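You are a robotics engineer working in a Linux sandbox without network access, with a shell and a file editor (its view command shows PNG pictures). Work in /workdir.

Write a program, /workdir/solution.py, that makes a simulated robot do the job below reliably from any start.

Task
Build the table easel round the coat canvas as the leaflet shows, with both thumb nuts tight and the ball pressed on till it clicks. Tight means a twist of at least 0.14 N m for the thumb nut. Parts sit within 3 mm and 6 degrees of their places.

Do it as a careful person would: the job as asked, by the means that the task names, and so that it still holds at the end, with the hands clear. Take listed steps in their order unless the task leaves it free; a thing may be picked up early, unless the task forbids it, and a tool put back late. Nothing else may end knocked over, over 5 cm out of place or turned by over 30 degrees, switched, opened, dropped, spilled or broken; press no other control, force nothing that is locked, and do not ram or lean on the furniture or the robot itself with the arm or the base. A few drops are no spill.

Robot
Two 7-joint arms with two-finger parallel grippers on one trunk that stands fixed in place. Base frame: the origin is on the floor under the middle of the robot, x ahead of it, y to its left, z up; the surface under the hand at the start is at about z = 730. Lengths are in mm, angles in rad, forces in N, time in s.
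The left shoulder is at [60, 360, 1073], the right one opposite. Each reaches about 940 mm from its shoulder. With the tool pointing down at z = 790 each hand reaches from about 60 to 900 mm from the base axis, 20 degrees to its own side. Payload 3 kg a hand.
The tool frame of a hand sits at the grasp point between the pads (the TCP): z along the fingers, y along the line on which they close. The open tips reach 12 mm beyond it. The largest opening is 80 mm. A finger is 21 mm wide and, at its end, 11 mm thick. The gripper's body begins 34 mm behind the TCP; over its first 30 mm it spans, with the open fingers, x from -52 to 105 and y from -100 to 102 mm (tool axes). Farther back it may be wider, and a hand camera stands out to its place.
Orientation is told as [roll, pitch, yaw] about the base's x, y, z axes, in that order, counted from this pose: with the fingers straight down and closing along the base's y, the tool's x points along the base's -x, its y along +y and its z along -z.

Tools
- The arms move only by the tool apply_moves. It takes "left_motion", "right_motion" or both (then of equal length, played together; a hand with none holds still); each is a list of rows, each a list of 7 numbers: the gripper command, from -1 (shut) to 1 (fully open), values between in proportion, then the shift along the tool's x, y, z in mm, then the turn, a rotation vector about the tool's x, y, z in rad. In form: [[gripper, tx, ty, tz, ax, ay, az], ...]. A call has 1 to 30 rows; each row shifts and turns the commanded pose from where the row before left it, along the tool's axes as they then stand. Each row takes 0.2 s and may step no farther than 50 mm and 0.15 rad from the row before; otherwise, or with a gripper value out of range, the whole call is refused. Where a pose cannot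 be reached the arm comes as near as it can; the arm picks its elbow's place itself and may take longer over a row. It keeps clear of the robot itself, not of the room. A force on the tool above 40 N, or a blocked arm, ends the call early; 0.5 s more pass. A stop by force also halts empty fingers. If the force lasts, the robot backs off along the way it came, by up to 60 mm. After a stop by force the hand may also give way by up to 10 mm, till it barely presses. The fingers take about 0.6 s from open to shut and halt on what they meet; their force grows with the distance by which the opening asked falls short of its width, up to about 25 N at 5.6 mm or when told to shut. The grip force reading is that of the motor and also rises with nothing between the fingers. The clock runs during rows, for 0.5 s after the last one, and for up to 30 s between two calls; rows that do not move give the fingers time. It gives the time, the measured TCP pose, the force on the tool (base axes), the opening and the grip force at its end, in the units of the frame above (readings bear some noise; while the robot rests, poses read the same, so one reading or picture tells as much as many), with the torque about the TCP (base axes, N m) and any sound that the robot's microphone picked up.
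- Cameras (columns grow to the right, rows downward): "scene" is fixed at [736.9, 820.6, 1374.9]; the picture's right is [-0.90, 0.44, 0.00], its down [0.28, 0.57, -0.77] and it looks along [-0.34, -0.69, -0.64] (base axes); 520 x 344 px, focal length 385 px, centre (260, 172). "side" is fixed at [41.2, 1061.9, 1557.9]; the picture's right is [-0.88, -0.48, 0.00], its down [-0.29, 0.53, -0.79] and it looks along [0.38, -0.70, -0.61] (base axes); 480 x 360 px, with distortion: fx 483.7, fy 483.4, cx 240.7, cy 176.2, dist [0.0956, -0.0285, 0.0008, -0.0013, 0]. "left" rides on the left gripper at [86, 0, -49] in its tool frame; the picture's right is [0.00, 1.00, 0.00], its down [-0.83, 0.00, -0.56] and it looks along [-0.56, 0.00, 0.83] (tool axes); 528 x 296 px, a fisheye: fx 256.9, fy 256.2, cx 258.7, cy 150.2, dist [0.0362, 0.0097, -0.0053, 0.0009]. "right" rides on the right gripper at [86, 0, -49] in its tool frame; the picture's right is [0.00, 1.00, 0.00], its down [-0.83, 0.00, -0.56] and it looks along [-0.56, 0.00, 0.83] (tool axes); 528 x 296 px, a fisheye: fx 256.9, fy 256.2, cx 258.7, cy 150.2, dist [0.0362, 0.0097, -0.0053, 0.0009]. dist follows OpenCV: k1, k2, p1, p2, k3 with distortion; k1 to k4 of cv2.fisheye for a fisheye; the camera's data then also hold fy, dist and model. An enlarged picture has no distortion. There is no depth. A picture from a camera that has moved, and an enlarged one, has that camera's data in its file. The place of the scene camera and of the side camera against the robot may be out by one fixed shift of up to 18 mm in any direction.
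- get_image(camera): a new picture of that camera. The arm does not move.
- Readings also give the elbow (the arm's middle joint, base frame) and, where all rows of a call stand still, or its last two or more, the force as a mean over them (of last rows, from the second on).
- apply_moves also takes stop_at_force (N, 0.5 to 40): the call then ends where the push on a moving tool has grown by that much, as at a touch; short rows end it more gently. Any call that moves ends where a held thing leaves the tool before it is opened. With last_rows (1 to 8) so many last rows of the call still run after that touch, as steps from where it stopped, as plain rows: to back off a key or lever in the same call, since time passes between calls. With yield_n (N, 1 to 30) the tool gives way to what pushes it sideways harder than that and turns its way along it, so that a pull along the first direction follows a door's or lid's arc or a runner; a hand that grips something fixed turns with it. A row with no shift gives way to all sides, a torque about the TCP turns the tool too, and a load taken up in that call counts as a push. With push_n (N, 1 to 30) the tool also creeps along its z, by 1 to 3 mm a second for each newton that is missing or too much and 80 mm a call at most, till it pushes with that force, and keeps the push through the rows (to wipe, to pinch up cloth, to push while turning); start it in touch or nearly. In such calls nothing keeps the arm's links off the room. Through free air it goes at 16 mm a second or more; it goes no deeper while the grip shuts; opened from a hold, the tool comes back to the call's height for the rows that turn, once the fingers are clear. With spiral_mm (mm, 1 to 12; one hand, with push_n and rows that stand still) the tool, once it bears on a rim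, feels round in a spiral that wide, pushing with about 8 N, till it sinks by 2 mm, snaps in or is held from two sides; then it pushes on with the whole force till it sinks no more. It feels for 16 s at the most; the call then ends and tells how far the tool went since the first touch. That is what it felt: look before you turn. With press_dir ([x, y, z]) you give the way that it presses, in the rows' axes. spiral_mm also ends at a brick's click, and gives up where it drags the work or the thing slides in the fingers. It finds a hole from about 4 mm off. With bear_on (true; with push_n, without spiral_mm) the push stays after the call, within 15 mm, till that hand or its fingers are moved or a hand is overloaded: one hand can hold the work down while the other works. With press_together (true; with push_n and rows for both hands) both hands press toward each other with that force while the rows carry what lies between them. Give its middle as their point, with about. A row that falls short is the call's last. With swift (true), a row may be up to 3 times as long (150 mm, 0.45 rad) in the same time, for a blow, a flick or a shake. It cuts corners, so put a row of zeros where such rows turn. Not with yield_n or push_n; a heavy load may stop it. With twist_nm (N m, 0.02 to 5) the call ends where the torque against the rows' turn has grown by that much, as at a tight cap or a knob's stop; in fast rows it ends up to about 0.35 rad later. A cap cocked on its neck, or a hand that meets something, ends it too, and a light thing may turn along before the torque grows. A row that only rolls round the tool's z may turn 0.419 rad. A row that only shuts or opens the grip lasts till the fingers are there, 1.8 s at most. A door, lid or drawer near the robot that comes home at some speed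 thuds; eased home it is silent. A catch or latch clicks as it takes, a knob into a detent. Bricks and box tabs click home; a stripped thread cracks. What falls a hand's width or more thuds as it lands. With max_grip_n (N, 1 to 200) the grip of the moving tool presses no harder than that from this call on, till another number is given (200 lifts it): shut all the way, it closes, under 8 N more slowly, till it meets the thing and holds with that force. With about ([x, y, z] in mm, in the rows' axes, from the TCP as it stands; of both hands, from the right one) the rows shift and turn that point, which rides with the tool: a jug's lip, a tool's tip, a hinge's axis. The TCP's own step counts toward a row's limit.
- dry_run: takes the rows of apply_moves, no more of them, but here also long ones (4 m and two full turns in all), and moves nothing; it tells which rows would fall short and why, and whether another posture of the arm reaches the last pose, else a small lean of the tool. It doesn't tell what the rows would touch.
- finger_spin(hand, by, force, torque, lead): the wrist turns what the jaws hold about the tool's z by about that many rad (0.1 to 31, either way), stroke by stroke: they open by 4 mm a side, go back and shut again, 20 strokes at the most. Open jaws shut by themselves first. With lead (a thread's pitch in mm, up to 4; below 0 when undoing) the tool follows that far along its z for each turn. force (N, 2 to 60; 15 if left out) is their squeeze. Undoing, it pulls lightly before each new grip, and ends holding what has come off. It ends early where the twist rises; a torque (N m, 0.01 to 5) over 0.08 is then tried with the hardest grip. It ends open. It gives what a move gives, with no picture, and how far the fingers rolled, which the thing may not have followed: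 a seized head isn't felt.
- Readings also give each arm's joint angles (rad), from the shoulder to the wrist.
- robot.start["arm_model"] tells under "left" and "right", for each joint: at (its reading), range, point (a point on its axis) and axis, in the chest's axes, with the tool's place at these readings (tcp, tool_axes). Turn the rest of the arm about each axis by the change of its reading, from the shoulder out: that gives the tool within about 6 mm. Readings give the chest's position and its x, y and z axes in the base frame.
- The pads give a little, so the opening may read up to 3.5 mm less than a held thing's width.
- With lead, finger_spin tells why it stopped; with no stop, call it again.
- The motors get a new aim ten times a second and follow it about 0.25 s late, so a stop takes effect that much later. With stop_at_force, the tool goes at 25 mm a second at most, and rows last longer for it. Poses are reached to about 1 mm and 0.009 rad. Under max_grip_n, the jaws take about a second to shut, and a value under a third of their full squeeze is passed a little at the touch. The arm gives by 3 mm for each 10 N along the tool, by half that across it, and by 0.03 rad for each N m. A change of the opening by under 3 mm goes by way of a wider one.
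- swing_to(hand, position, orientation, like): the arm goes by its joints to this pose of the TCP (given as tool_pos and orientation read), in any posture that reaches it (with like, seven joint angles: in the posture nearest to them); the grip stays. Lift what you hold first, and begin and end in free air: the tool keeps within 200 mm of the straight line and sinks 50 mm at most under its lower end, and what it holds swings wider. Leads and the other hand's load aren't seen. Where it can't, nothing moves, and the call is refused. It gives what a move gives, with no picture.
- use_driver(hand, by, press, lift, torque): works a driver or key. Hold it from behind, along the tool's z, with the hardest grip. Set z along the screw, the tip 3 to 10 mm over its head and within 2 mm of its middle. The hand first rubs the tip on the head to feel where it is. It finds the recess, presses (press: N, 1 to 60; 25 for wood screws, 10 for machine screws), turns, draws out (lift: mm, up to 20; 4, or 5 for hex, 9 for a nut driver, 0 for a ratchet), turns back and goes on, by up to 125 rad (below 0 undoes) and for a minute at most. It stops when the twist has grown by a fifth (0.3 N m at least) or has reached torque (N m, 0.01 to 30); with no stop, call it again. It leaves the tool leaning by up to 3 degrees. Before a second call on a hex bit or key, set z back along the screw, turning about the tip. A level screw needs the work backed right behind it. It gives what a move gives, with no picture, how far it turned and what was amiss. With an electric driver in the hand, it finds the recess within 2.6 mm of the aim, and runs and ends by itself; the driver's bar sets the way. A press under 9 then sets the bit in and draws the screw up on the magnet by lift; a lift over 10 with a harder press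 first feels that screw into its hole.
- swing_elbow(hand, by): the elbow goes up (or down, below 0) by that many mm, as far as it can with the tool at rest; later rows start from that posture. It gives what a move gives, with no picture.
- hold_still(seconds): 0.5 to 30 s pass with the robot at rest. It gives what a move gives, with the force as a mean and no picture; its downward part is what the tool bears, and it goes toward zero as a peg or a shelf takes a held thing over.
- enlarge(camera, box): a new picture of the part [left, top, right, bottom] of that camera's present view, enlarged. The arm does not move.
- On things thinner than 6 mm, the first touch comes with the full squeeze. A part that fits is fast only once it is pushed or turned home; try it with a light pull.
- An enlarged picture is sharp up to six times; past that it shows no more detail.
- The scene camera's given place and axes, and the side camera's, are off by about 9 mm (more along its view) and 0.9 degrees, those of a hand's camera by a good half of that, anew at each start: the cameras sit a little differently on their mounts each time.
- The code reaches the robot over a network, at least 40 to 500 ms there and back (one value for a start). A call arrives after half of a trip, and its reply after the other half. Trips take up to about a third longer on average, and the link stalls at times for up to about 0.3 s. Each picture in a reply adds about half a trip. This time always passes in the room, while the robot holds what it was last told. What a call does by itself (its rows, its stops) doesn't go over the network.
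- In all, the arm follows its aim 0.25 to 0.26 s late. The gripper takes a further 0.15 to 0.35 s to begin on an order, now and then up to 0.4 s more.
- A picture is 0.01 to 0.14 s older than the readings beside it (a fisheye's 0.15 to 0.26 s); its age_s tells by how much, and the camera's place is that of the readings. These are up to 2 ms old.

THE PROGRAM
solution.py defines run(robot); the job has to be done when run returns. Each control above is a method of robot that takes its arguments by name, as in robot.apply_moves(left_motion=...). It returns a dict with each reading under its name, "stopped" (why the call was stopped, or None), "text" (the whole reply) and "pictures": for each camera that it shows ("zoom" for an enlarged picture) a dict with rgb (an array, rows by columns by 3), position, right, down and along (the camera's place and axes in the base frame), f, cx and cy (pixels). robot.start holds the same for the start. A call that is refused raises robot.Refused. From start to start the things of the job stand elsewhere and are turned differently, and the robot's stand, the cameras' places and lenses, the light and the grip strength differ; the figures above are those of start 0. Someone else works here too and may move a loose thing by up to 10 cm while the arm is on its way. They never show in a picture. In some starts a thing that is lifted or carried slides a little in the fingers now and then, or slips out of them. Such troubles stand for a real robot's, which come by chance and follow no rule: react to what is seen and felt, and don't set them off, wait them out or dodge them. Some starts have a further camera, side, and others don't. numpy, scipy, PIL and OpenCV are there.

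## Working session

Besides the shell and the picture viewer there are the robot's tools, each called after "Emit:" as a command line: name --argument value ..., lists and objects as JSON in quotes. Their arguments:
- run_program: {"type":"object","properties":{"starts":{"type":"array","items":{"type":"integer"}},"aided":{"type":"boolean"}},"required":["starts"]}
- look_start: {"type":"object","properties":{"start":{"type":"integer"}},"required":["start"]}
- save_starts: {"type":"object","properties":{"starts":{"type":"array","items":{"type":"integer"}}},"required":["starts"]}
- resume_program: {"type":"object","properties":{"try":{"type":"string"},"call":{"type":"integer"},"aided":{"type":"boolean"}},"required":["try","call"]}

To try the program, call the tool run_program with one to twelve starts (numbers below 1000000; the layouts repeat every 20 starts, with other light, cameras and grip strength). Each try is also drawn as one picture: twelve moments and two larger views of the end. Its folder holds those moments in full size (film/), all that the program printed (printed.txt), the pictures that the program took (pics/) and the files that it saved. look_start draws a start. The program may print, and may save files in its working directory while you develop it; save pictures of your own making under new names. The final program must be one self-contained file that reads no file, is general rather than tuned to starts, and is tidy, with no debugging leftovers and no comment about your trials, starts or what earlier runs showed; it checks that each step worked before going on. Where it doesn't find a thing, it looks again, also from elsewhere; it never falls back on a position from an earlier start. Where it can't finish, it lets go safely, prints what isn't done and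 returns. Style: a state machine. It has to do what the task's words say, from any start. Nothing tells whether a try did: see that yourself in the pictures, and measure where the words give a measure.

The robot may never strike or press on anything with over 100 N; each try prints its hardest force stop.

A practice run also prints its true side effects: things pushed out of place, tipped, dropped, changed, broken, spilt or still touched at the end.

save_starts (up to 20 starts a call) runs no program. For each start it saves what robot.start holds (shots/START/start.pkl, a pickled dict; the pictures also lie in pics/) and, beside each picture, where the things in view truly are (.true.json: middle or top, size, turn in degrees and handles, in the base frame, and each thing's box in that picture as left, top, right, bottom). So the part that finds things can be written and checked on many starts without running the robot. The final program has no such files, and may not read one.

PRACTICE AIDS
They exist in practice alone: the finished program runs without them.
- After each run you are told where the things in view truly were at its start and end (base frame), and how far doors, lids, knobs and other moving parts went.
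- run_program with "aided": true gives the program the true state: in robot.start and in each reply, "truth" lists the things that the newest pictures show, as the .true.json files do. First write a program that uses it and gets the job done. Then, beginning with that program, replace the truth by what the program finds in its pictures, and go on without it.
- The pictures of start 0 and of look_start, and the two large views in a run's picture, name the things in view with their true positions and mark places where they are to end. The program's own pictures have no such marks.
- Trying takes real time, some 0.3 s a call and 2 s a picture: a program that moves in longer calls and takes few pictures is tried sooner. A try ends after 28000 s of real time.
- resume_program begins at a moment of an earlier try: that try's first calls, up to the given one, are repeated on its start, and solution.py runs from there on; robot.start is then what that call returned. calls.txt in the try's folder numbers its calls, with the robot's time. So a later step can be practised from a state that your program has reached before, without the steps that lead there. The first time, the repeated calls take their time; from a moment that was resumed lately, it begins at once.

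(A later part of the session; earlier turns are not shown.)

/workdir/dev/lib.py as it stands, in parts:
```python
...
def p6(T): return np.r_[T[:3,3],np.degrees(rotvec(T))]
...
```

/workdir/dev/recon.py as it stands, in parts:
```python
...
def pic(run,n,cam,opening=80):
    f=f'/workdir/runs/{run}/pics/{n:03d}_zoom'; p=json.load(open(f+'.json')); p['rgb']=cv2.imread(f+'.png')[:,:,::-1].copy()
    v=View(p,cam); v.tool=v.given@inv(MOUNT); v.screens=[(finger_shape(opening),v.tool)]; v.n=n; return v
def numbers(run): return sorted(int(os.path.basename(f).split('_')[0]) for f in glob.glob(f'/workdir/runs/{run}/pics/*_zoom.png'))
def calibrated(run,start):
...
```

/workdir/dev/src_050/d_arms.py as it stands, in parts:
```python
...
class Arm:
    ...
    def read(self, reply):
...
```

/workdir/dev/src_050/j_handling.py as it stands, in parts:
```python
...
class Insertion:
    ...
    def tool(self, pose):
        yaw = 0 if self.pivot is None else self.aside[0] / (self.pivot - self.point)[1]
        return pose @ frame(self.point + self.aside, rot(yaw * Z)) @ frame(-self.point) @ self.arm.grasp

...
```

Emit:
run_program --starts '[145,146,147,148,149,150,151,152,153,154,155]'

```text
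start 145: the program ran to its end; ended at 2251 s after 1203 calls; force stops 0; side effects: none; picture: runs/050_start145/film.png
truly, at the start (base frame, mm): easel upright middle [415.0, 417.0, 753.0], turned 106.0 degrees; brass peg middle [636.0, -98.0, 744.0], turned -138.0 degrees; easel upright middle [467.0, 417.0, 753.0], turned 106.0 degrees; brass peg middle [444.0, -94.0, 744.0], turned 7.0 degrees; easel ledge middle [571.0, 411.0, 746.0], turned -70.0 degrees; head rail middle [757.0, 455.0, 743.0], turned -115.0 degrees; easel mast middle [675.0, 416.0, 755.0], turned 152.0 degrees; coat canvas middle [670.0, -95.0, 813.0], turned -90.0 degrees; canvas clamp middle [459.0, 28.0, 746.0], turned 73.0 degrees; pencil drawer middle [438.0, 201.0, 749.0], turned -29.0 degrees; blue water pot middle [389.0, 24.0, 753.0], turned 165.0 degrees; short red brush middle [593.0, -45.0, 751.0], turned -180.0 degrees; thumb nut middle [722.0, -138.0, 741.0], turned -87.0 degrees; thumb nut middle [475.0, -229.0, 737.0], turned 13.0 degrees; ball finial middle [501.0, -154.0, 750.0], turned 77.0 degrees; easel box middle [588.0, 180.0, 770.0], turned -90.0 degrees
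truly, at the end (base frame, mm): easel upright middle [626.0, 230.0, 861.0], turned -92.0 degrees; brass peg middle [611.0, 131.0, 816.0], turned -90.0 degrees; easel upright middle [626.0, 130.0, 861.0], turned -91.0 degrees; brass peg middle [610.0, 231.0, 816.0], turned -99.0 degrees; easel ledge middle [609.0, 180.0, 831.0], turned -90.0 degrees; head rail middle [635.0, 180.0, 925.0], turned -89.0 degrees; easel mast middle [643.0, 180.0, 968.0], turned -89.0 degrees; coat canvas middle [612.0, 181.0, 910.0], turned -90.0 degrees; canvas clamp middle [633.0, 180.0, 987.0], turned -88.0 degrees; pencil drawer middle [563.0, 180.0, 757.0], turned -90.0 degrees; blue water pot middle [539.0, 118.0, 790.0], turned 35.0 degrees; short red brush middle [531.0, 203.0, 788.0], turned 0.0 degrees; thumb nut middle [637.0, 130.0, 940.0], turned -65.0 degrees; thumb nut middle [637.0, 230.0, 940.0], turned 106.0 degrees; ball finial middle [652.0, 180.0, 1018.0], turned 83.0 degrees
CARRY: the drawer slipped out of the fingers
PICK: the pot is no longer where it was
The easel is built.

start 146: the program ran to its end; ended at 1482 s after 542 calls; force stops 0; side effects: none; picture: runs/050_start146/film.png
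truly, at the start (base frame, mm): easel upright middle [515.0, 317.0, 753.0], turned 108.0 degrees; brass peg middle [636.0, -240.0, 744.0], turned -66.0 degrees; easel upright middle [567.0, 317.0, 753.0], turned 108.0 degrees; brass peg middle [794.0, -5.0, 744.0], turned 65.0 degrees; easel ledge middle [637.0, 315.0, 746.0], turned -90.0 degrees; head rail middle [715.0, 315.0, 747.0], turned -90.0 degrees; easel mast middle [775.0, 316.0, 755.0], turned 155.0 degrees; coat canvas middle [770.0, -195.0, 813.0], turned -90.0 degrees; canvas clamp middle [492.0, -225.0, 746.0], turned 125.0 degrees; pencil drawer middle [608.0, -350.0, 741.0], turned -47.0 degrees; blue water pot middle [570.0, 37.0, 753.0], turned -107.0 degrees; short red brush middle [693.0, -145.0, 751.0], turned -180.0 degrees; thumb nut middle [489.0, -11.0, 745.0], turned -131.0 degrees; thumb nut middle [643.0, -98.0, 745.0], turned 137.0 degrees; ball finial middle [578.0, -35.0, 750.0], turned -128.0 degrees; easel box middle [687.0, 80.0, 770.0], turned -90.0 degrees
truly, at the end (base frame, mm): easel upright middle [730.0, 159.0, 861.0], turned -92.0 degrees; brass peg middle [636.0, -240.0, 744.0], turned -66.0 degrees; easel upright middle [726.0, 59.0, 861.0], turned -92.0 degrees; brass peg middle [804.0, -3.0, 744.0], turned 41.0 degrees; easel ledge middle [637.0, 315.0, 746.0], turned -90.0 degrees; head rail middle [715.0, 315.0, 747.0], turned -90.0 degrees; easel mast middle [775.0, 316.0, 755.0], turned 163.0 degrees; coat canvas middle [550.0, -575.0, 805.0], turned -119.0 degrees; canvas clamp middle [492.0, -225.0, 746.0], turned 125.0 degrees; pencil drawer middle [608.0, -350.0, 741.0], turned -47.0 degrees; blue water pot middle [570.0, 37.0, 753.0], turned -107.0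 degrees; short red brush middle [693.0, -145.0, 751.0], turned -180.0 degrees; thumb nut middle [489.0, -11.0, 745.0], turned -131.0 degrees; thumb nut middle [643.0, -98.0, 745.0], turned 137.0 degrees; ball finial middle [578.0, -35.0, 750.0], turned -128.0 degrees
FIND: the right peg cannot be gripped where it lies
FIND: the right peg cannot be gripped where it lies
FIND: the right peg cannot be gripped where it lies
FIND: the right peg cannot be gripped where it lies
FIND: the right peg cannot be gripped where it lies
FIND: the right peg cannot be gripped where it lies
FIND: the right peg cannot be gripped where it lies
FIND: the right peg cannot be gripped where it lies
FIND: the right peg cannot be gripped where it lies
FIND: the right peg cannot be gripped where it lies
FIND: the right peg cannot be gripped where it lies
FIND: the right peg cannot be gripped where it lies
FIND: the right peg cannot be gripped where it lies
Not done: right peg, left peg, ledge, head rail, right thumb nut, left thumb nut, mast, canvas, clamp, ball, drawer, pot, brush

start 147: the program ran to its end; ended at 2252 s after 1184 calls; force stops 0; side effects: none; picture: runs/050_start147/film.png
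truly, at the start (base frame, mm): easel upright middle [515.0, 367.0, 753.0], turned 107.0 degrees; brass peg middle [462.0, -256.0, 750.0], turned -177.0 degrees; easel upright middle [567.0, 367.0, 753.0], turned 107.0 degrees; brass peg middle [522.0, -269.0, 750.0], turned 30.0 degrees; easel ledge middle [713.0, 439.0, 746.0], turned -80.0 degrees; head rail middle [516.0, 164.0, 747.0], turned 93.0 degrees; easel mast middle [775.0, 366.0, 755.0], turned 156.0 degrees; coat canvas middle [770.0, -145.0, 813.0], turned -90.0 degrees; canvas clamp middle [658.0, 268.0, 746.0], turned -102.0 degrees; pencil drawer middle [563.0, -25.0, 749.0], turned -90.0 degrees; blue water pot middle [473.0, -180.0, 753.0], turned 29.0 degrees; short red brush middle [693.0, -95.0, 751.0], turned -180.0 degrees; thumb nut middle [848.0, -150.0, 737.0], turned 58.0 degrees; thumb nut middle [674.0, -279.0, 737.0], turned -88.0 degrees; ball finial middle [603.0, -91.0, 750.0], turned 134.0 degrees; easel box middle [687.0, 130.0, 770.0], turned -90.0 degrees
truly, at the end (base frame, mm): easel upright middle [726.0, 180.0, 861.0], turned -92.0 degrees; brass peg middle [711.0, 181.0, 816.0], turned 111.0 degrees; easel upright middle [727.0, 81.0, 861.0], turned -91.0 degrees; brass peg middle [711.0, 80.0, 816.0], turned 67.0 degrees; easel ledge middle [709.0, 130.0, 831.0], turned -90.0 degrees; head rail middle [736.0, 131.0, 925.0], turned 91.0 degrees; easel mast middle [744.0, 131.0, 968.0], turned -89.0 degrees; coat canvas middle [712.0, 132.0, 910.0], turned -89.0 degrees; canvas clamp middle [735.0, 130.0, 987.0], turned -89.0 degrees; pencil drawer middle [664.0, 130.0, 757.0], turned -90.0 degrees; blue water pot middle [638.0, 68.0, 790.0], turned -135.0 degrees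; short red brush middle [631.0, 155.0, 788.0], turned 0.0 degrees; thumb nut middle [738.0, 81.0, 940.0], turned -58.0 degrees; thumb nut middle [738.0, 180.0, 940.0], turned 50.0 degrees; ball finial middle [754.0, 131.0, 1018.0], turned 107.0 degrees
INSERT: the ledge does not find its way in
The easel is built.

start 148: the program ran to its end; ended at 2869 s after 1250 calls; force stops 0; side effects: none; picture: runs/050_start148/film.png
truly, at the start (base frame, mm): easel upright middle [515.0, 167.0, 753.0], turned 106.0 degrees; brass peg middle [554.0, -332.0, 744.0], turned 36.0 degrees; easel upright middle [567.0, 167.0, 753.0], turned 106.0 degrees; brass peg middle [719.0, -193.0, 744.0], turned 10.0 degrees; easel ledge middle [637.0, 165.0, 746.0], turned -90.0 degrees; head rail middle [727.0, 236.0, 747.0], turned -78.0 degrees; easel mast middle [775.0, 166.0, 755.0], turned 152.0 degrees; coat canvas middle [770.0, -345.0, 813.0], turned -90.0 degrees; canvas clamp middle [532.0, -27.0, 746.0], turned -177.0 degrees; pencil drawer middle [563.0, -225.0, 749.0], turned -90.0 degrees; blue water pot middle [455.0, -268.0, 749.0], turned 48.0 degrees; short red brush middle [693.0, -295.0, 751.0], turned -180.0 degrees; thumb nut middle [525.0, -81.0, 745.0], turned -147.0 degrees; thumb nut middle [600.0, -332.0, 745.0], turned -95.0 degrees; ball finial middle [862.0, -320.0, 742.0], turned -126.0 degrees; easel box middle [688.0, -70.0, 770.0], turned -90.0 degrees
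truly, at the end (base frame, mm): easel upright middle [726.0, -20.0, 861.0], turned -91.0 degrees; brass peg middle [711.0, -20.0, 816.0], turned -86.0 degrees; easel upright middle [726.0, -120.0, 861.0], turned -91.0 degrees; brass peg middle [711.0, -119.0, 816.0], turned 86.0 degrees; easel ledge middle [709.0, -70.0, 831.0], turned -90.0 degrees; head rail middle [735.0, -70.0, 925.0], turned 91.0 degrees; easel mast middle [744.0, -70.0, 968.0], turned -89.0 degrees; coat canvas middle [712.0, -70.0, 910.0], turned -90.0 degrees; canvas clamp middle [734.0, -71.0, 987.0], turned -90.0 degrees; pencil drawer middle [663.0, -70.0, 757.0], turned -90.0 degrees; blue water pot middle [638.0, -132.0, 790.0], turned -101.0 degrees; short red brush middle [631.0, -47.0, 788.0], turned 0.0 degrees; thumb nut middle [738.0, -120.0, 940.0], turned 39.0 degrees; thumb nut middle [737.0, -20.0, 940.0], turned -30.0 degrees; ball finial middle [754.0, -70.0, 1018.0], turned -66.0 degrees
The easel is built.

start 149: the program ran to its end; ended at 2486 s after 1242 calls; force stops 0; side effects: none; picture: runs/050_start149/film.png
truly, at the start (base frame, mm): easel upright middle [365.0, 217.0, 753.0], turned 102.0 degrees; brass peg middle [402.0, -363.0, 744.0], turned -29.0 degrees; easel upright middle [417.0, 217.0, 753.0], turned 102.0 degrees; brass peg middle [458.0, -258.0, 744.0], turned 35.0 degrees; easel ledge middle [371.0, 64.0, 746.0], turned -18.0 degrees; head rail middle [614.0, 306.0, 747.0], turned 11.0 degrees; easel mast middle [625.0, 216.0, 755.0], turned 142.0 degrees; coat canvas middle [620.0, -295.0, 813.0], turned -90.0 degrees; canvas clamp middle [699.0, -292.0, 738.0], turned 110.0 degrees; pencil drawer middle [354.0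, -203.0, 749.0], turned 116.0 degrees; blue water pot middle [422.0, -494.0, 745.0], turned 139.0 degrees; short red brush middle [543.0, -245.0, 751.0], turned -180.0 degrees; thumb nut middle [357.0, -102.0, 745.0], turned 43.0 degrees; thumb nut middle [428.0, -50.0, 745.0], turned 152.0 degrees; ball finial middle [370.0, -13.0, 750.0], turned 24.0 degrees; easel leaflet middle [818.0, -7.0, 863.0], turned -78.0 degrees
truly, at the end (base frame, mm): easel upright middle [576.0, 30.0, 861.0], turned -92.0 degrees; brass peg middle [561.0, 30.0, 816.0], turned -88.0 degrees; easel upright middle [576.0, -70.0, 861.0], turned 89.0 degrees; brass peg middle [561.0, -70.0, 816.0], turned 86.0 degrees; easel ledge middle [559.0, -20.0, 831.0], turned -90.0 degrees; head rail middle [586.0, -20.0, 925.0], turned -89.0 degrees; easel mast middle [593.0, -20.0, 968.0], turned -89.0 degrees; coat canvas middle [562.0, -21.0, 910.0], turned -89.0 degrees; canvas clamp middle [582.0, -20.0, 987.0], turned -89.0 degrees; pencil drawer middle [514.0, -20.0, 757.0], turned -90.0 degrees; blue water pot middle [488.0, -83.0, 790.0], turned -23.0 degrees; short red brush middle [481.0, 3.0, 788.0], turned 0.0 degrees; thumb nut middle [587.0, 30.0, 940.0], turned -149.0 degrees; thumb nut middle [588.0, -70.0, 940.0], turned 171.0 degrees; ball finial middle [601.0, -20.0, 1018.0], turned -37.0 degrees
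CARRY: the upright slipped out of the fingers
RECOVER: the left arm was stopped: stopped in row 1 (left hand): the held thing left the tool; the commanded pose is now the measured one
CARRY: the nut slipped out of the fingers
RECOVER: the right arm was stopped: stopped in row 1 (right hand): the held thing left the tool; the commanded pose is now the measured one
The easel is built.

start 150: the program ran to its end; ended at 2388 s after 1240 calls; force stops 0; side effects: none; picture: runs/050_start150/film.png
truly, at the start (base frame, mm): easel upright middle [515.0, 317.0, 753.0], turned 109.0 degrees; brass peg middle [458.0, -32.0, 750.0], turned 29.0 degrees; easel upright middle [567.0, 317.0, 753.0], turned 109.0 degrees; brass peg middle [808.0, -232.0, 744.0], turned -75.0 degrees; easel ledge middle [628.0, 373.0, 746.0], turned 87.0 degrees; head rail middle [705.0, 258.0, 747.0], turned 104.0 degrees; easel mast middle [775.0, 316.0, 755.0], turned 156.0 degrees; coat canvas middle [770.0, -195.0, 813.0], turned -90.0 degrees; canvas clamp middle [573.0, 156.0, 746.0], turned -176.0 degrees; pencil drawer middle [637.0, -312.0, 746.0], turned -34.0 degrees; blue water pot middle [513.0, 106.0, 753.0], turned -78.0 degrees; short red brush middle [693.0, -145.0, 751.0], turned -180.0 degrees; thumb nut middle [560.0, -157.0, 745.0], turned -131.0 degrees; thumb nut middle [528.0, -279.0, 739.0], turned 1.0 degrees; ball finial middle [483.0, -303.0, 742.0], turned 94.0 degrees; easel box middle [687.0, 80.0, 770.0], turned -90.0 degrees
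truly, at the end (base frame, mm): easel upright middle [727.0, 130.0, 861.0], turned -92.0 degrees; brass peg middle [711.0, 31.0, 816.0], turned 65.0 degrees; easel upright middle [727.0, 31.0, 861.0], turned -91.0 degrees; easel ledge middle [710.0, 80.0, 831.0], turned -90.0 degrees; head rail middle [736.0, 80.0, 925.0], turned 91.0 degrees; easel mast middle [743.0, 80.0, 968.0], turned -89.0 degrees; coat canvas middle [712.0, 81.0, 910.0], turned -90.0 degrees; canvas clamp middle [732.0, 80.0, 987.0], turned -90.0 degrees; pencil drawer middle [664.0, 81.0, 757.0], turned -90.0 degrees; blue water pot middle [639.0, 18.0, 790.0], turned 172.0 degrees; short red brush middle [631.0, 104.0, 788.0], turned 0.0 degrees; thumb nut middle [738.0, 31.0, 940.0], turned -54.0 degrees; thumb nut middle [738.0, 130.0, 940.0], turned 10.0 degrees; ball finial middle [750.0, 80.0, 1018.0], turned -169.0 degrees
The easel is built.

start 151: the program ran to its end; ended at 2140 s after 1095 calls; force stops 0; side effects: none; picture: runs/050_start151/film.png
truly, at the start (base frame, mm): easel upright middle [515.0, 317.0, 753.0], turned 105.0 degrees; brass peg middle [594.0, -182.0, 745.0], turned -92.0 degrees; easel upright middle [567.0, 317.0, 753.0], turned 105.0 degrees; brass peg middle [740.0, -239.0, 744.0], turned 56.0 degrees; easel ledge middle [625.0, 273.0, 746.0], turned -85.0 degrees; head rail middle [696.0, 290.0, 747.0], turned 85.0 degrees; easel mast middle [775.0, 316.0, 755.0], turned 147.0 degrees; coat canvas middle [770.0, -195.0, 813.0], turned -90.0 degrees; canvas clamp middle [524.0, 57.0, 746.0], turned 106.0 degrees; pencil drawer middle [473.0, -154.0, 749.0], turned -14.0 degrees; blue water pot middle [689.0, -282.0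, 749.0], turned -103.0 degrees; short red brush middle [693.0, -145.0, 751.0], turned -180.0 degrees; thumb nut middle [487.0, 0.0, 745.0], turned 132.0 degrees; thumb nut middle [445.0, 66.0, 737.0], turned 96.0 degrees; ball finial middle [656.0, -137.0, 750.0], turned 97.0 degrees; easel box middle [687.0, 80.0, 770.0], turned -90.0 degrees
truly, at the end (base frame, mm): easel upright middle [726.0, 130.0, 861.0], turned -92.0 degrees; brass peg middle [711.0, 31.0, 816.0], turned 113.0 degrees; easel upright middle [726.0, 31.0, 861.0], turned -91.0 degrees; brass peg middle [710.0, 130.0, 816.0], turned -85.0 degrees; easel ledge middle [709.0, 80.0, 831.0], turned -90.0 degrees; head rail middle [736.0, 81.0, 925.0], turned 90.0 degrees; easel mast middle [743.0, 81.0, 968.0], turned -90.0 degrees; coat canvas middle [712.0, 80.0, 910.0], turned -90.0 degrees; canvas clamp middle [733.0, 80.0, 987.0], turned -89.0 degrees; pencil drawer middle [664.0, 80.0, 757.0], turned -90.0 degrees; blue water pot middle [638.0, 18.0, 790.0], turned 7.0 degrees; short red brush middle [631.0, 104.0, 788.0], turned -180.0 degrees; thumb nut middle [738.0, 31.0, 940.0], turned -149.0 degrees; thumb nut middle [737.0, 130.0, 940.0], turned 74.0 degrees; ball finial middle [752.0, 81.0, 1018.0], turned -3.0 degrees
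The easel is built.

start 152: the program ran to its end; ended at 2608 s after 1279 calls; force stops 0; side effects: none; picture: runs/050_start152/film.png
truly, at the start (base frame, mm): easel upright middle [365.0, 267.0, 753.0], turned 112.0 degrees; brass peg middle [319.0, -346.0, 750.0], turned -164.0 degrees; easel upright middle [417.0, 267.0, 753.0], turned 112.0 degrees; brass peg middle [578.0, -224.0, 744.0], turned -173.0 degrees; easel ledge middle [487.0, 265.0, 746.0], turned -90.0 degrees; head rail middle [592.0, 288.0, 747.0], turned -91.0 degrees; easel mast middle [625.0, 266.0, 755.0], turned 161.0 degrees; coat canvas middle [620.0, -245.0, 813.0], turned -90.0 degrees; canvas clamp middle [685.0, -237.0, 742.0], turned -148.0 degrees; pencil drawer middle [467.0, -364.0, 746.0], turned 123.0 degrees; blue water pot middle [300.0, -268.0, 745.0], turned -55.0 degrees; short red brush middle [543.0, -195.0, 751.0], turned -180.0 degrees; thumb nut middle [408.0, 113.0, 745.0], turned -127.0 degrees; thumb nut middle [502.0, -136.0, 745.0], turned -98.0 degrees; ball finial middle [390.0, -27.0, 750.0], turned 68.0 degrees; easel box middle [538.0, 30.0, 770.0], turned -90.0 degrees
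truly, at the end (base frame, mm): easel upright middle [576.0, 80.0, 861.0], turned -91.0 degrees; brass peg middle [561.0, -19.0, 816.0], turned -115.0 degrees; easel upright middle [576.0, -19.0, 861.0], turned -90.0 degrees; brass peg middle [560.0, 80.0, 816.0], turned -87.0 degrees; easel ledge middle [559.0, 30.0, 831.0], turned -90.0 degrees; head rail middle [585.0, 30.0, 925.0], turned 91.0 degrees; easel mast middle [594.0, 30.0, 968.0], turned -89.0 degrees; coat canvas middle [561.0, 30.0, 910.0], turned -89.0 degrees; canvas clamp middle [584.0, 30.0, 987.0], turned -89.0 degrees; pencil drawer middle [513.0, 30.0, 757.0], turned -90.0 degrees; blue water pot middle [488.0, -32.0, 790.0], turned 119.0 degrees; short red brush middle [481.0, 53.0, 788.0], turned 0.0 degrees; thumb nut middle [587.0, 80.0, 940.0], turned -18.0 degrees; thumb nut middle [587.0, -19.0, 940.0], turned -47.0 degrees; ball finial middle [603.0, 30.0, 1018.0], turned 62.0 degrees
INSERT: the ledge does not find its way in
INSERT: the pot binds on its way in
The easel is built.

start 153: the program ran to its end; ended at 2468 s after 1128 calls; force stops 0; side effects: none; picture: runs/050_start153/film.png
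truly, at the start (base frame, mm): easel upright middle [465.0, 217.0, 753.0], turned 107.0 degrees; brass peg middle [666.0, -381.0, 750.0], turned -32.0 degrees; easel upright middle [517.0, 217.0, 753.0], turned 107.0 degrees; brass peg middle [463.0, -59.0, 744.0], turned 50.0 degrees; easel ledge middle [587.0, 215.0, 746.0], turned -90.0 degrees; head rail middle [659.0, 171.0, 747.0], turned 76.0 degrees; easel mast middle [725.0, 216.0, 755.0], turned 157.0 degrees; coat canvas middle [720.0, -295.0, 813.0], turned -90.0 degrees; canvas clamp middle [581.0, -368.0, 746.0], turned 128.0 degrees; pencil drawer middle [480.0, 34.0, 749.0], turned 140.0 degrees; blue water pot middle [487.0, -159.0, 753.0], turned 41.0 degrees; short red brush middle [643.0, -245.0, 751.0], turned -180.0 degrees; thumb nut middle [492.0, -383.0, 741.0], turned 2.0 degrees; thumb nut middle [540.0, -441.0, 737.0], turned -74.0 degrees; ball finial middle [567.0, -167.0, 750.0], turned -28.0 degrees; easel box middle [638.0, -20.0, 770.0], turned -90.0 degrees
truly, at the end (base frame, mm): easel upright middle [676.0, 30.0, 861.0], turned -92.0 degrees; brass peg middle [661.0, -70.0, 816.0], turned 88.0 degrees; easel upright middle [676.0, -69.0, 861.0], turned -91.0 degrees; brass peg middle [661.0, 30.0, 816.0], turned -91.0 degrees; easel ledge middle [659.0, -20.0, 831.0], turned -90.0 degrees; head rail middle [685.0, -19.0, 925.0], turned 91.0 degrees; easel mast middle [692.0, -19.0, 968.0], turned -89.0 degrees; coat canvas middle [661.0, -19.0, 910.0], turned -89.0 degrees; canvas clamp middle [682.0, -19.0, 987.0], turned -89.0 degrees; pencil drawer middle [614.0, -20.0, 757.0], turned -90.0 degrees; blue water pot middle [588.0, -82.0, 790.0], turned -162.0 degrees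; short red brush middle [582.0, 4.0, 788.0], turned 0.0 degrees; thumb nut middle [687.0, -69.0, 940.0], turned 56.0 degrees; thumb nut middle [687.0, 30.0, 940.0], turned 107.0 degrees; ball finial middle [701.0, -19.0, 1018.0], turned -70.0 degrees
The easel is built.

start 154: the program ran to its end; ended at 2437 s after 1173 calls; force stops 0; side effects: none; picture: runs/050_start154/film.png
truly, at the start (base frame, mm): easel upright middle [465.0, 317.0, 753.0], turned 109.0 degrees; brass peg middle [750.0, -244.0, 744.0], turned -75.0 degrees; easel upright middle [517.0, 317.0, 753.0], turned 109.0 degrees; brass peg middle [499.0, -12.0, 744.0], turned -63.0 degrees; easel ledge middle [587.0, 315.0, 746.0], turned -90.0 degrees; head rail middle [642.0, 416.0, 747.0], turned 92.0 degrees; easel mast middle [725.0, 316.0, 755.0], turned 154.0 degrees; coat canvas middle [720.0, -195.0, 813.0], turned -90.0 degrees; canvas clamp middle [440.0, -259.0, 743.0], turned -23.0 degrees; pencil drawer middle [513.0, -75.0, 749.0], turned -90.0 degrees; blue water pot middle [403.0, -38.0, 749.0], turned -33.0 degrees; short red brush middle [643.0, -145.0, 751.0], turned -180.0 degrees; thumb nut middle [603.0, -277.0, 740.0], turned -25.0 degrees; thumb nut middle [673.0, -213.0, 745.0], turned -12.0 degrees; ball finial middle [486.0, 36.0, 750.0], turned -123.0 degrees; easel box middle [637.0, 80.0, 770.0], turned -90.0 degrees
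truly, at the end (base frame, mm): easel upright middle [676.0, 130.0, 861.0], turned -92.0 degrees; easel upright middle [676.0, 31.0, 861.0], turned -91.0 degrees; brass peg middle [661.0, 31.0, 816.0], turned 93.0 degrees; easel ledge middle [659.0, 80.0, 831.0], turned -90.0 degrees; head rail middle [685.0, 81.0, 925.0], turned -89.0 degrees; easel mast middle [694.0, 81.0, 968.0], turned -89.0 degrees; coat canvas middle [662.0, 80.0, 910.0], turned -89.0 degrees; canvas clamp middle [684.0, 81.0, 987.0], turned -89.0 degrees; pencil drawer middle [613.0, 81.0, 757.0], turned -90.0 degrees; blue water pot middle [589.0, 19.0, 790.0], turned 180.0 degrees; short red brush middle [581.0, 105.0, 788.0], turned 0.0 degrees; thumb nut middle [687.0, 130.0, 940.0], turned -25.0 degrees; thumb nut middle [687.0, 31.0, 940.0], turned 33.0 degrees; ball finial middle [703.0, 81.0, 1018.0], turned -14.0 degrees
CARRY: the nut slipped out of the fingers
RECOVER: the right arm was stopped: stopped in row 1 (right hand): the held thing left the tool; the commanded pose is now the measured one
The easel is built.

start 155: the program ran to its end; ended at 2844 s after 1427 calls; force stops 0; side effects: none; picture: runs/050_start155/film.png
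truly, at the start (base frame, mm): easel upright middle [565.0, 367.0, 753.0], turned 109.0 degrees; brass peg middle [749.0, -229.0, 739.0], turned -125.0 degrees; easel upright middle [617.0, 367.0, 753.0], turned 109.0 degrees; brass peg middle [849.0, 41.0, 745.0], turned 29.0 degrees; easel ledge middle [686.0, 354.0, 746.0], turned 74.0 degrees; head rail middle [778.0, 456.0, 747.0], turned -2.0 degrees; easel mast middle [825.0, 366.0, 755.0], turned 156.0 degrees; coat canvas middle [820.0, -145.0, 813.0], turned -90.0 degrees; canvas clamp middle [799.0, -1.0, 750.0], turned -15.0 degrees; pencil drawer middle [547.0, 2.0, 749.0], turned -2.0 degrees; blue water pot middle [636.0, -232.0, 750.0], turned -41.0 degrees; short red brush middle [743.0, -95.0, 751.0], turned -180.0 degrees; thumb nut middle [525.0, -191.0, 745.0], turned -133.0 degrees; thumb nut middle [559.0, -277.0, 737.0], turned 116.0 degrees; ball finial middle [689.0, -14.0, 750.0], turned -107.0 degrees; easel work mat middle [690.0, 130.0, 744.0], turned -90.0 degrees
truly, at the end (base frame, mm): easel upright middle [740.0, 180.0, 861.0], turned -92.0 degrees; brass peg middle [725.0, 181.0, 816.0], turned 85.0 degrees; easel upright middle [740.0, 80.0, 861.0], turned -91.0 degrees; brass peg middle [725.0, 81.0, 816.0], turned -68.0 degrees; easel ledge middle [723.0, 130.0, 831.0], turned -90.0 degrees; head rail middle [749.0, 130.0, 925.0], turned -89.0 degrees; easel mast middle [757.0, 130.0, 968.0], turned -90.0 degrees; coat canvas middle [726.0, 130.0, 910.0], turned -89.0 degrees; canvas clamp middle [747.0, 130.0, 987.0], turned -89.0 degrees; pencil drawer middle [677.0, 130.0, 757.0], turned -90.0 degrees; blue water pot middle [653.0, 68.0, 790.0], turned 76.0 degrees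; short red brush middle [645.0, 153.0, 788.0], turned 0.0 degrees; thumb nut middle [752.0, 80.0, 940.0], turned -100.0 degrees; thumb nut middle [752.0, 180.0, 940.0], turned -89.0 degrees; ball finial middle [765.0, 130.0, 1018.0], turned 135.0 degrees
CARRY: the ledge slipped out of the fingers
INSERT: the ledge does not find its way in
The easel is built.
```

View /workdir/runs/050_start146/film.png

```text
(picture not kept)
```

View /workdir/runs/050_start150/film.png

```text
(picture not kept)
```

```bash
cd /workdir; ls runs/050_start146; wc -l runs/050_start146/calls.txt; head -3 runs/050_start146/calls.txt | cut -c1-300; cat dev/recon.py; cat dev/r135.py; cat dev/mk135.py
```

```text
calls.txt
film
film.png
pics
printed.txt
solution.py
542 runs/050_start146/calls.txt
1 1.1 s apply_moves
2 2.3 s apply_moves
3 4.4 s swing_to
exec(open('/workdir/dev/lib.py').read())
def pic(run,n,cam,opening=80):
    f=f'/workdir/runs/{run}/pics/{n:03d}_zoom'; p=json.load(open(f+'.json')); p['rgb']=cv2.imread(f+'.png')[:,:,::-1].copy()
    v=View(p,cam); v.tool=v.given@inv(MOUNT); v.screens=[(finger_shape(opening),v.tool)]; v.n=n; return v
def numbers(run): return sorted(int(os.path.basename(f).split('_')[0]) for f in glob.glob(f'/workdir/runs/{run}/pics/*_zoom.png'))
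def calibrated(run,start):
    ns=numbers(run); L,R=Camera(),Camera(); b=true_box(start)
    views=[pic(run,n,L) for n in ns[4:10]]+[pic(run,n,R) for n in ns[10:16]]+[pic(run,n,R) for n in ns[16:23]]+[pic(run,n,L) for n in ns[23:30]]
    w=World(); w.mat=w.add('mat',frame(b+(-47.5,0,0))); w.add('room',w.mat.pose); box=w.add('box',frame(b))
    calibrate([w.mat],views,(16,12,10,8,6,4,3,2)); calibrate([w.mat,box],views,(10,8,6,5,4,3,3,2,2,1.5,1,1))
    print('box',p6(box.pose),[round(agreement(box.shape,box.pose,[v for v in views if v.camera is c],within=0.7)[0],2) for c in (L,R)],p6(L.offset),p6(R.offset))
    w.add('leaflet',find_print('leaflet',views,w.mat.pose@frame((240,0,-MAT_THICKNESS)),(72,150,21))[1])
    return w,box,L,R,views
exec(open('/workdir/dev/recon.py').read())
import types
run='048_start135'
w,box,L,R,sv=calibrated(run,135)
print('leaflet',p6(w.things[-1].pose))
views=[pic(run,n,L,60) for n in (754,759,773,777)]+[pic(run,765,L,62)]
box.pose=frame((701.7,131,738)); e=Easel(w,box)
for s in STEPS[:4]:
    t=w.add(s.kind,box.pose@s.place); t.built_in=True; e.parts[s.name]=t
e.move_to(fit(box.shape,box.pose,views,(4,3,2,1.5,1),(4,4,0.05,1e-4,1e-4,0.03))); print('box',p6(box.pose))
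(k,P),=find_parts(w,['ledge'],views,w.screens(),np.array([757,255,746.]),(110,110)); ledge=w.add(k,P); print('ledge',p6(P),ledge.centre)
wide=[pic(run,n,L,60) for n in (731,732,735,736) if n in numbers(run)]+[pic(run,n,R,60) for n in (740,741,744,745,748,749)]
w.add('canvas',frame((641,-484,730),rot(-29*DEG*Z)))
for k,P in find_parts(w,['rail','mast','clamp','drawer','pot','brush','nut','nut','ball'],wide,w.screens(),np.array([760,20,738.]),(300,560)): print(k,w.add(k,P).centre)
rig=Rig(types.SimpleNamespace(start=pickle.load(open('/workdir/shots/15/start.pkl','rb'))))
arm=rig.arms[0]
for n in (722,765,720,719,721,723,718,717):
    if n in numbers(run):
        tool=pic(run,n,L).tool@frame(60*Z); print(n,'tool',p6(tool),tool[:3,2],'in ledge',p6(inv(ledge.pose)@tool))
        for t in w.things:
            sp=Space(World([t],w.mat),arm,alone=True); d=[min(sp.hand(tool@frame(-o*Z),op) for o in (0,10,20,40)) for op in (58,62,67)]
            if min(d)<25: print('   ',t.kind,np.round(d,1))
        print('    links',Space(w,arm,alone=True).links(arm.chain.solve(tool)[0][0],arm),arm.chain.solve(tool))
pickle.dump(([(t.kind,t.pose,t.built_in) for t in w.things],),open('/workdir/dev/w135.pkl','wb'))
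t=time.time(); takes=plan_takes(w,rig,ledge); print(len(takes),time.time()-t)
for o in takes[:6]: print(round(o.cost,2),o.arm.side,o.opening,p6(o.grip.pose))
exec(open('/workdir/dev/recon.py').read())
import types
run='048_start135'
w0,box,L,R,sv=calibrated(run,135)
T,=pickle.load(open('/workdir/dev/w135.pkl','rb'))
spy=_Spy(types.SimpleNamespace(Refused=Exception,start=pickle.load(open('/workdir/shots/15/start.pkl','rb'))))
b=Builder(spy); w=b.world
for k,P,bi in T: w.add(k,P).built_in=bi
w.mat=w.things[0]; box=next(t for t in w.things if t.kind=='box'); b.scout.box=box; b.scout.sweeps=2; b.easel=Easel(w,box); b.box_shifted=True
built=[t for t in w.things if t.kind in('upright','peg')]
for s,t in zip(STEPS[:4],built): b.easel.parts[s.name]=t
b.rig.arms[0].camera=L; b.rig.arms[1].camera=R
b.step=NAMED['ledge']; b.part=next(t for t in w.things if t.kind=='ledge'); b.arm=b.rig.arms[0]; b.state=State.FIND; b.rig.start=None
os.makedirs(f'/workdir/runs/{run}/ck',exist_ok=True); _dump(b,f'/workdir/runs/{run}/ck/0666_ledge_FIND.pkl')
```

```bash
cd /workdir; python3 - <<'EOF'
import cv2,glob,numpy as np,os
rows=[]
for s in (150,154,155):
    fs=sorted(glob.glob(f'/workdir/runs/050_start{s}/pics/*_zoom.png'),key=lambda f:int(os.path.basename(f).split('_')[0]))[-4:]
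    ims=[cv2.resize(cv2.imread(f),(440,440))[::-1,::-1].copy() for f in fs]
    cv2.putText(ims[0],str(s),(5,25),0,0.8,(0,255,255),2); rows.append(np.hstack(ims))
cv2.imwrite('view/f.png',np.vstack(rows))
EOF
cat > dev/r146.py <<'EOF'
exec(open('/workdir/dev/recon.py').read())
import types
run='050_start146'
w,box,L,R,sv=calibrated(run,146)
print('leaflet',p6(w.things[-1].pose))
ns=numbers(run)
for n in ns[30:]:
    v=pic(run,n,L); print(n,v.tool[:3,3].round(),v.tool[:3,2].round(2),end=' | ')
pickle.dump(([(t.kind,t.pose,t.built_in) for t in w.things],L.offset,L.stretch,R.offset,R.stretch),open('/workdir/dev/w146.pkl','wb'))
EOF
python3 dev/r146.py; echo; awk '{printf "%s:%s:%s ", $1,int($2),substr($4,1,2)}' runs/050_start146/calls.txt | cut -c 900-3200
```

```text
box [687.2   80.12 738.27  -0.     0.     0.08] [np.float64(0.89), np.float64(0.9)] [-6.89  2.43 -0.6  -0.14  0.32  0.42] [-0.63 -2.06 -7.55  0.23  0.64  0.03]
leaflet [863.84  54.54 729.92   0.11  -0.09  -3.96]
106 [588. 253. 857.] [-0.38  0.19 -0.9 ] | 109 [563. 331. 892.] [-0.14 -0.01 -0.99] | 114 [567. 277. 806.] [-0.    0.64 -0.77] | 126 [731.  40. 898.] [-0.09 -0.77 -0.64] | 129 [ 619.  -49. 1147.] [-0.04  0.33 -0.94] | 134 [ 803.  -51. 1034.] [ 0.02  0.45 -0.9 ] | 137 [ 744.  -44. 1061.] [ 0.24  0.26 -0.94] | 138 [ 744.  -44. 1061.] [ 0.24  0.26 -0.94] | 145 [726.  39. 864.] [-0.09 -0.76 -0.64] | 146 [ 744.  -44. 1061.] [ 0.24  0.26 -0.94] | 147 [ 744.  -44. 1061.] [ 0.24  0.26 -0.94] | 152 [731.  84. 902.] [-0.09 -0.76 -0.64] | 153 [ 744.  -44. 1061.] [ 0.24  0.26 -0.94] | 154 [ 744.  -44. 1061.] [ 0.24  0.26 -0.94] | 160 [565. 258. 851.] [ 0.02  0.44 -0.9 ] | 163 [523. 325. 892.] [ 0.06  0.12 -0.99] | 169 [516. 316. 816.] [-0. -0. -1.] | 180 [731. 134. 898.] [ 0. -1.  0.] | 184 [ 712.   57. 1060.] [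 0.32  0.14 -0.94] | 188 [ 642.   67. 1034.] [ 0.08  0.42 -0.9 ] | 192 [ 777.    5. 1009.] [ 0.1   0.55 -0.83] | 193 [ 777.    5. 1009.] [ 0.1   0.55 -0.83] | 200 [726. 134. 863.] [ 0. -1.  0.] | 201 [ 777.    5. 1009.] [ 0.1   0.55 -0.83] | 202 [ 777.    5. 1009.] [ 0.1   0.55 -0.83] | 206 [727. 194. 863.] [ 0. -1. -0.] | 207 [ 777.    5. 1009.] [ 0.1   0.55 -0.83] | 208 [ 777.    5. 1009.] [ 0.1   0.55 -0.83] | 213 [773. -61. 884.] [ 0.32  0.14 -0.94] | 218 [766.  41. 979.] [ 0.28  0.02 -0.96] | 224 [775. -61. 881.] [ 0.32  0.14 -0.94] | 229 [768.  43. 975.] [ 0.28  0.02 -0.96] | 247 [ 717.  340. 1008.] [-0.02 -0.16 -0.99] | 250 [ 741.   36. 1092.] [ 0.21  0.21 -0.96] | 258 [723. -53. 858.] [ 0.44 -0.06 -0.89] | 263 [792. -57. 902.] [ 0.01  0.31 -0.95] | 264 [792. -57. 902.] [ 0.01  0.31 -0.95] | 270 [723. -52. 858.] [ 0.44 -0.06 -0.9 ] | 271 [723. -52. 858.] [ 0.44 -0.06 -0.9 ] | 276 [792. -56. 901.] [ 0.01  0.31 -0.95] | 277 [792. -56. 901.] [ 0.01  0.31 -0.95] | 283 [723. -52. 858.] [ 0.44 -0.06 -0.89] | 284 [723. -52. 858.] [ 0.44 -0.06 -0.89] | 290 [792. -56. 902.] [ 0.01  0.31 -0.95] | 291 [792. -56. 902.] [ 0.01  0.31 -0.95] | 296 [723. -53. 858.] [ 0.45 -0.07 -0.89] | 297 [723. -53. 858.] [ 0.45 -0.07 -0.89] | 303 [792. -57. 901.] [ 0.01  0.31 -0.95] | 304 [792. -57. 901.] [ 0.01  0.31 -0.95] | 310 [723. -53. 858.] [ 0.44 -0.07 -0.89] | 311 [723. -53. 858.] [ 0.44 -0.07 -0.89] | 316 [792. -56. 902.] [ 0.01  0.32 -0.95] | 317 [792. -56. 901.] [ 0.01  0.32 -0.95] | 323 [723. -52. 858.] [ 0.44 -0.07 -0.89] | 324 [723. -52. 858.] [ 0.44 -0.07 -0.89] | 330 [793. -56. 902.] [ 0.01  0.32 -0.95] | 331 [793. -56. 901.] [ 0.01  0.32 -0.95] | 336 [723. -53. 858.] [ 0.44 -0.06 -0.89] | 337 [723. -53. 858.] [ 0.44 -0.06 -0.89] | 342 [792. -57. 902.] [ 0.01  0.31 -0.95] | 343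 [792. -57. 902.] [ 0.01  0.31 -0.95] | 349 [723. -53. 859.] [ 0.44 -0.06 -0.9 ] | 350 [723. -53. 859.] [ 0.44 -0.06 -0.9 ] | 355 [791. -57. 902.] [ 0.01  0.31 -0.95] | 356 [791. -57. 902.] [ 0.01  0.31 -0.95] | 361 [723. -52. 858.] [ 0.44 -0.07 -0.89] | 367 [ 699. -228.  933.] [ 0.16  0.06 -0.99] | 370 [ 761. -145.  970.] [ 0.05 -0.31 -0.95] | 374 [ 769. -170.  936.] [-0.01 -0.   -1.  ] | 386 [779. -29. 825.] [ 0.24  0.26 -0.94] | 395 [793. -34. 825.] [-0.04  0.33 -0.94] | 413 [795. -16. 825.] [ 0.33  0.13 -0.94] | 418 [826.  64. 980.] [ 0.27 -0.09 -0.96] | 425 [791. -31. 825.] [ 0.1   0.32 -0.94] | 431 [790. -28. 825.] [ 0.24  0.26 -0.94] | 432 [790. -28. 825.] [ 0.24  0.26 -0.94] | 439 [792. -31. 825.] [ 0.1   0.32 -0.94] | 440 [792. -31. 825.] [ 0.1   0.32 -0.94] | 446 [789. -28. 826.] [ 0.24  0.26 -0.94] | 447 [789. -28. 826.] [ 0.24  0.26 -0.94] | 453 [791. -31. 825.] [ 0.1   0.32 -0.94] | 454 [791. -31. 825.] [ 0.1   0.32 -0.94] | 461 [789. -29. 825.] [ 0.24  0.26 -0.94] | 462 [789. -29. 825.] [ 0.24  0.26 -0.94] | 468 [792. -31. 825.] [ 0.1   0.32 -0.94] | 469 [792. -31. 825.] [ 0.1   0.32 -0.94] | 475 [788. -29. 825.] [ 0.24  0.26 -0.94] | 476 [788. -29. 825.] [ 0.24  0.26 -0.94] | 483 [791. -31. 825.] [ 0.1   0.32 -0.94] | 484 [791. -31. 825.] [ 0.1   0.32 -0.94] | 490 [789. -29. 825.] [ 0.24  0.26 -0.94] | 491 [789. -29. 825.] [ 0.24  0.26 -0.94] | 497 [792. -31. 825.] [ 0.1   0.32 -0.94] | 498 [792. -31. 825.] [ 0.1   0.32 -0.94] | 505 [788. -29. 825.] [ 0.24  0.25 -0.94] | 506 [788. -29. 825.] [ 0.24  0.25 -0.94] | 512 [791. -30. 825.] [ 0.1   0.32 -0.94] | 513 [791. -30. 825.] [ 0.1   0.32 -0.94] | 519 [789. -28. 825.] [ 0.24  0.26 -0.94] | 520 [789. -28. 825.] [ 0.24  0.26 -0.94] | 527 [791. -31. 825.] [ 0.1   0.32 -0.94] | 528 [791. -31. 825.] [ 0.1   0.32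 -0.94] | 534 [789. -29. 825.] [ 0.24  0.26 -0.94] | 535 [789. -29. 825.] [ 0.24  0.26 -0.94] | 541 [792. -31. 825.] [ 0.1   0.32 -0.94] | 542 [792. -31. 825.] [ 0.1   0.32 -0.94] | 549 [789. -29. 825.] [ 0.24  0.26 -0.94] | 550 [789. -29. 825.] [ 0.24  0.26 -0.94] | 556 [792. -31. 825.] [ 0.1   0.32 -0.94] | 557 [792. -31. 825.] [ 0.1   0.32 -0.94] | 563 [788. -28. 825.] [ 0.24  0.26 -0.94] | 564 [788. -28. 825.] [ 0.24  0.26 -0.94] | 571 [792. -30. 825.] [ 0.1   0.32 -0.94] | 572 [792. -30. 825.] [ 0.1   0.32 -0.94] | 578 [788. -28. 825.] [ 0.24  0.25 -0.94] | 579 [788. -28. 825.] [ 0.24  0.25 -0.94] | 585 [791. -30. 825.] [ 0.1   0.32 -0.94] | 586 [791. -30. 825.] [ 0.1   0.32 -0.94] | 593 [789. -29. 825.] [ 0.23  0.26 -0.94] | 
:ap 100:172:ap 101:175:sw 102:177:sw 103:179:sw 104:180:sw 105:181:ho 106:181:en 107:185:sw 108:186:ho 109:186:en 110:189:sw 111:192:sw 112:193:ho 113:193:en 114:196:sw 115:197:ho 116:197:en 117:198:en 118:201:ap 119:205:ap 120:207:ap 121:210:ap 122:212:ho 123:212:en 124:212:en 125:212:en 126:214:ap 127:216:ap 128:218:ho 129:218:en 130:218:en 131:218:en 132:221:sw 133:224:sw 134:227:sw 135:228:ho 136:228:en 137:230:sw 138:231:ho 139:231:en 140:235:ap 141:238:sw 142:241:sw 143:242:ho 144:242:en 145:245:ap 146:247:ap 147:248:ap 148:250:ap 149:253:sw 150:255:sw 151:256:sw 152:257:sw 153:259:ho 154:259:en 155:262:sw 156:263:sw 157:265:ho 158:265:en 159:268:sw 160:270:ho 161:270:en 162:273:sw 163:275:sw 164:276:ho 165:276:en 166:277:en 167:280:ap 168:283:ap 169:286:ap 170:289:ap 171:290:ho 172:291:en 173:291:en 174:291:en 175:293:ap 176:295:ap 177:296:ho 178:296:en 179:297:en 180:297:en 181:302:sw 182:304:sw 183:305:ho 184:305:en 185:307:sw 186:310:sw 187:313:sw 188:314:ho 189:314:en 190:320:sw 191:323:sw 192:325:sw 193:326:ho 194:326:en 195:329:sw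 196:332:sw 197:334:sw 198:335:ho 199:336:en 200:368:sw 201:371:sw 202:372:ap 203:375:sw 204:378:sw 205:379:sw 206:382:ap 207:385:ap 208:389:ap 209:392:ap 210:393:ap 211:395:sw 212:398:sw 213:399:sw 214:400:ho 215:400:en 216:402:sw 217:404:ho 218:404:en 219:423:sw 220:425:sw 221:428:sw 222:429:sw 223:431:sw 224:432:ho 225:432:en 226:434:sw 227:437:sw 228:439:sw 229:440:ho 230:440:en 231:470:en 232:473:sw 233:476:sw 234:477:sw 235:478:ho 236:478:en 237:483:en 238:485:sw 239:488:sw 240:490:sw 241:491:ho 242:491:en 243:495:en 244:497:sw 245:500:sw 246:501:sw 247:503:ho 248:503:en 249:533:en 250:535:sw 251:538:sw 252:539:sw 253:541:ho 254:541:en 255:546:en 256:548:sw 257:551:sw 258:553:sw 259:554:ho 260:554:en 261:560:en 262:562:sw 263:565:sw 264:567:sw 265:568:ho 266:568:en 267:598:en 268:600:sw 269:603:sw 270:605:sw 271:606:ho 272:606:en 273:611:en 274:613:sw 275:617:sw 276:618:sw 277:619:ho 278:619:en 279:624:en 280:626:sw 281:629:sw 282:631:sw 283:632:ho 284:632:en 285:662:en 286:664:sw 287:667:sw 288:669:sw 289:670:ho 290:670:en 291:675:en 292:677:sw 293:680:sw 294:682:sw 295:683:ho 296:683:en 297:688:en 298:690:sw 299:693:sw 300:695:sw 301:696:ho 302:696:en 303:726:en 304:728:sw 305:731:sw 306:733:sw 307:734:ho 308:734:eTraceback (most recent call last):
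  File "/workdir/dev/r146.py", line 9, in <module>
    pickle.dump(([(t.kind,t.pose,t.built_in) for t in w.things],L.offset,L.stretch,R.offset,R.stretch),open('/workdir/dev/w146.pkl','wb'))
                                                                         ^^^^^^^^^
AttributeError: 'Camera' object has no attribute 'stretch'
```

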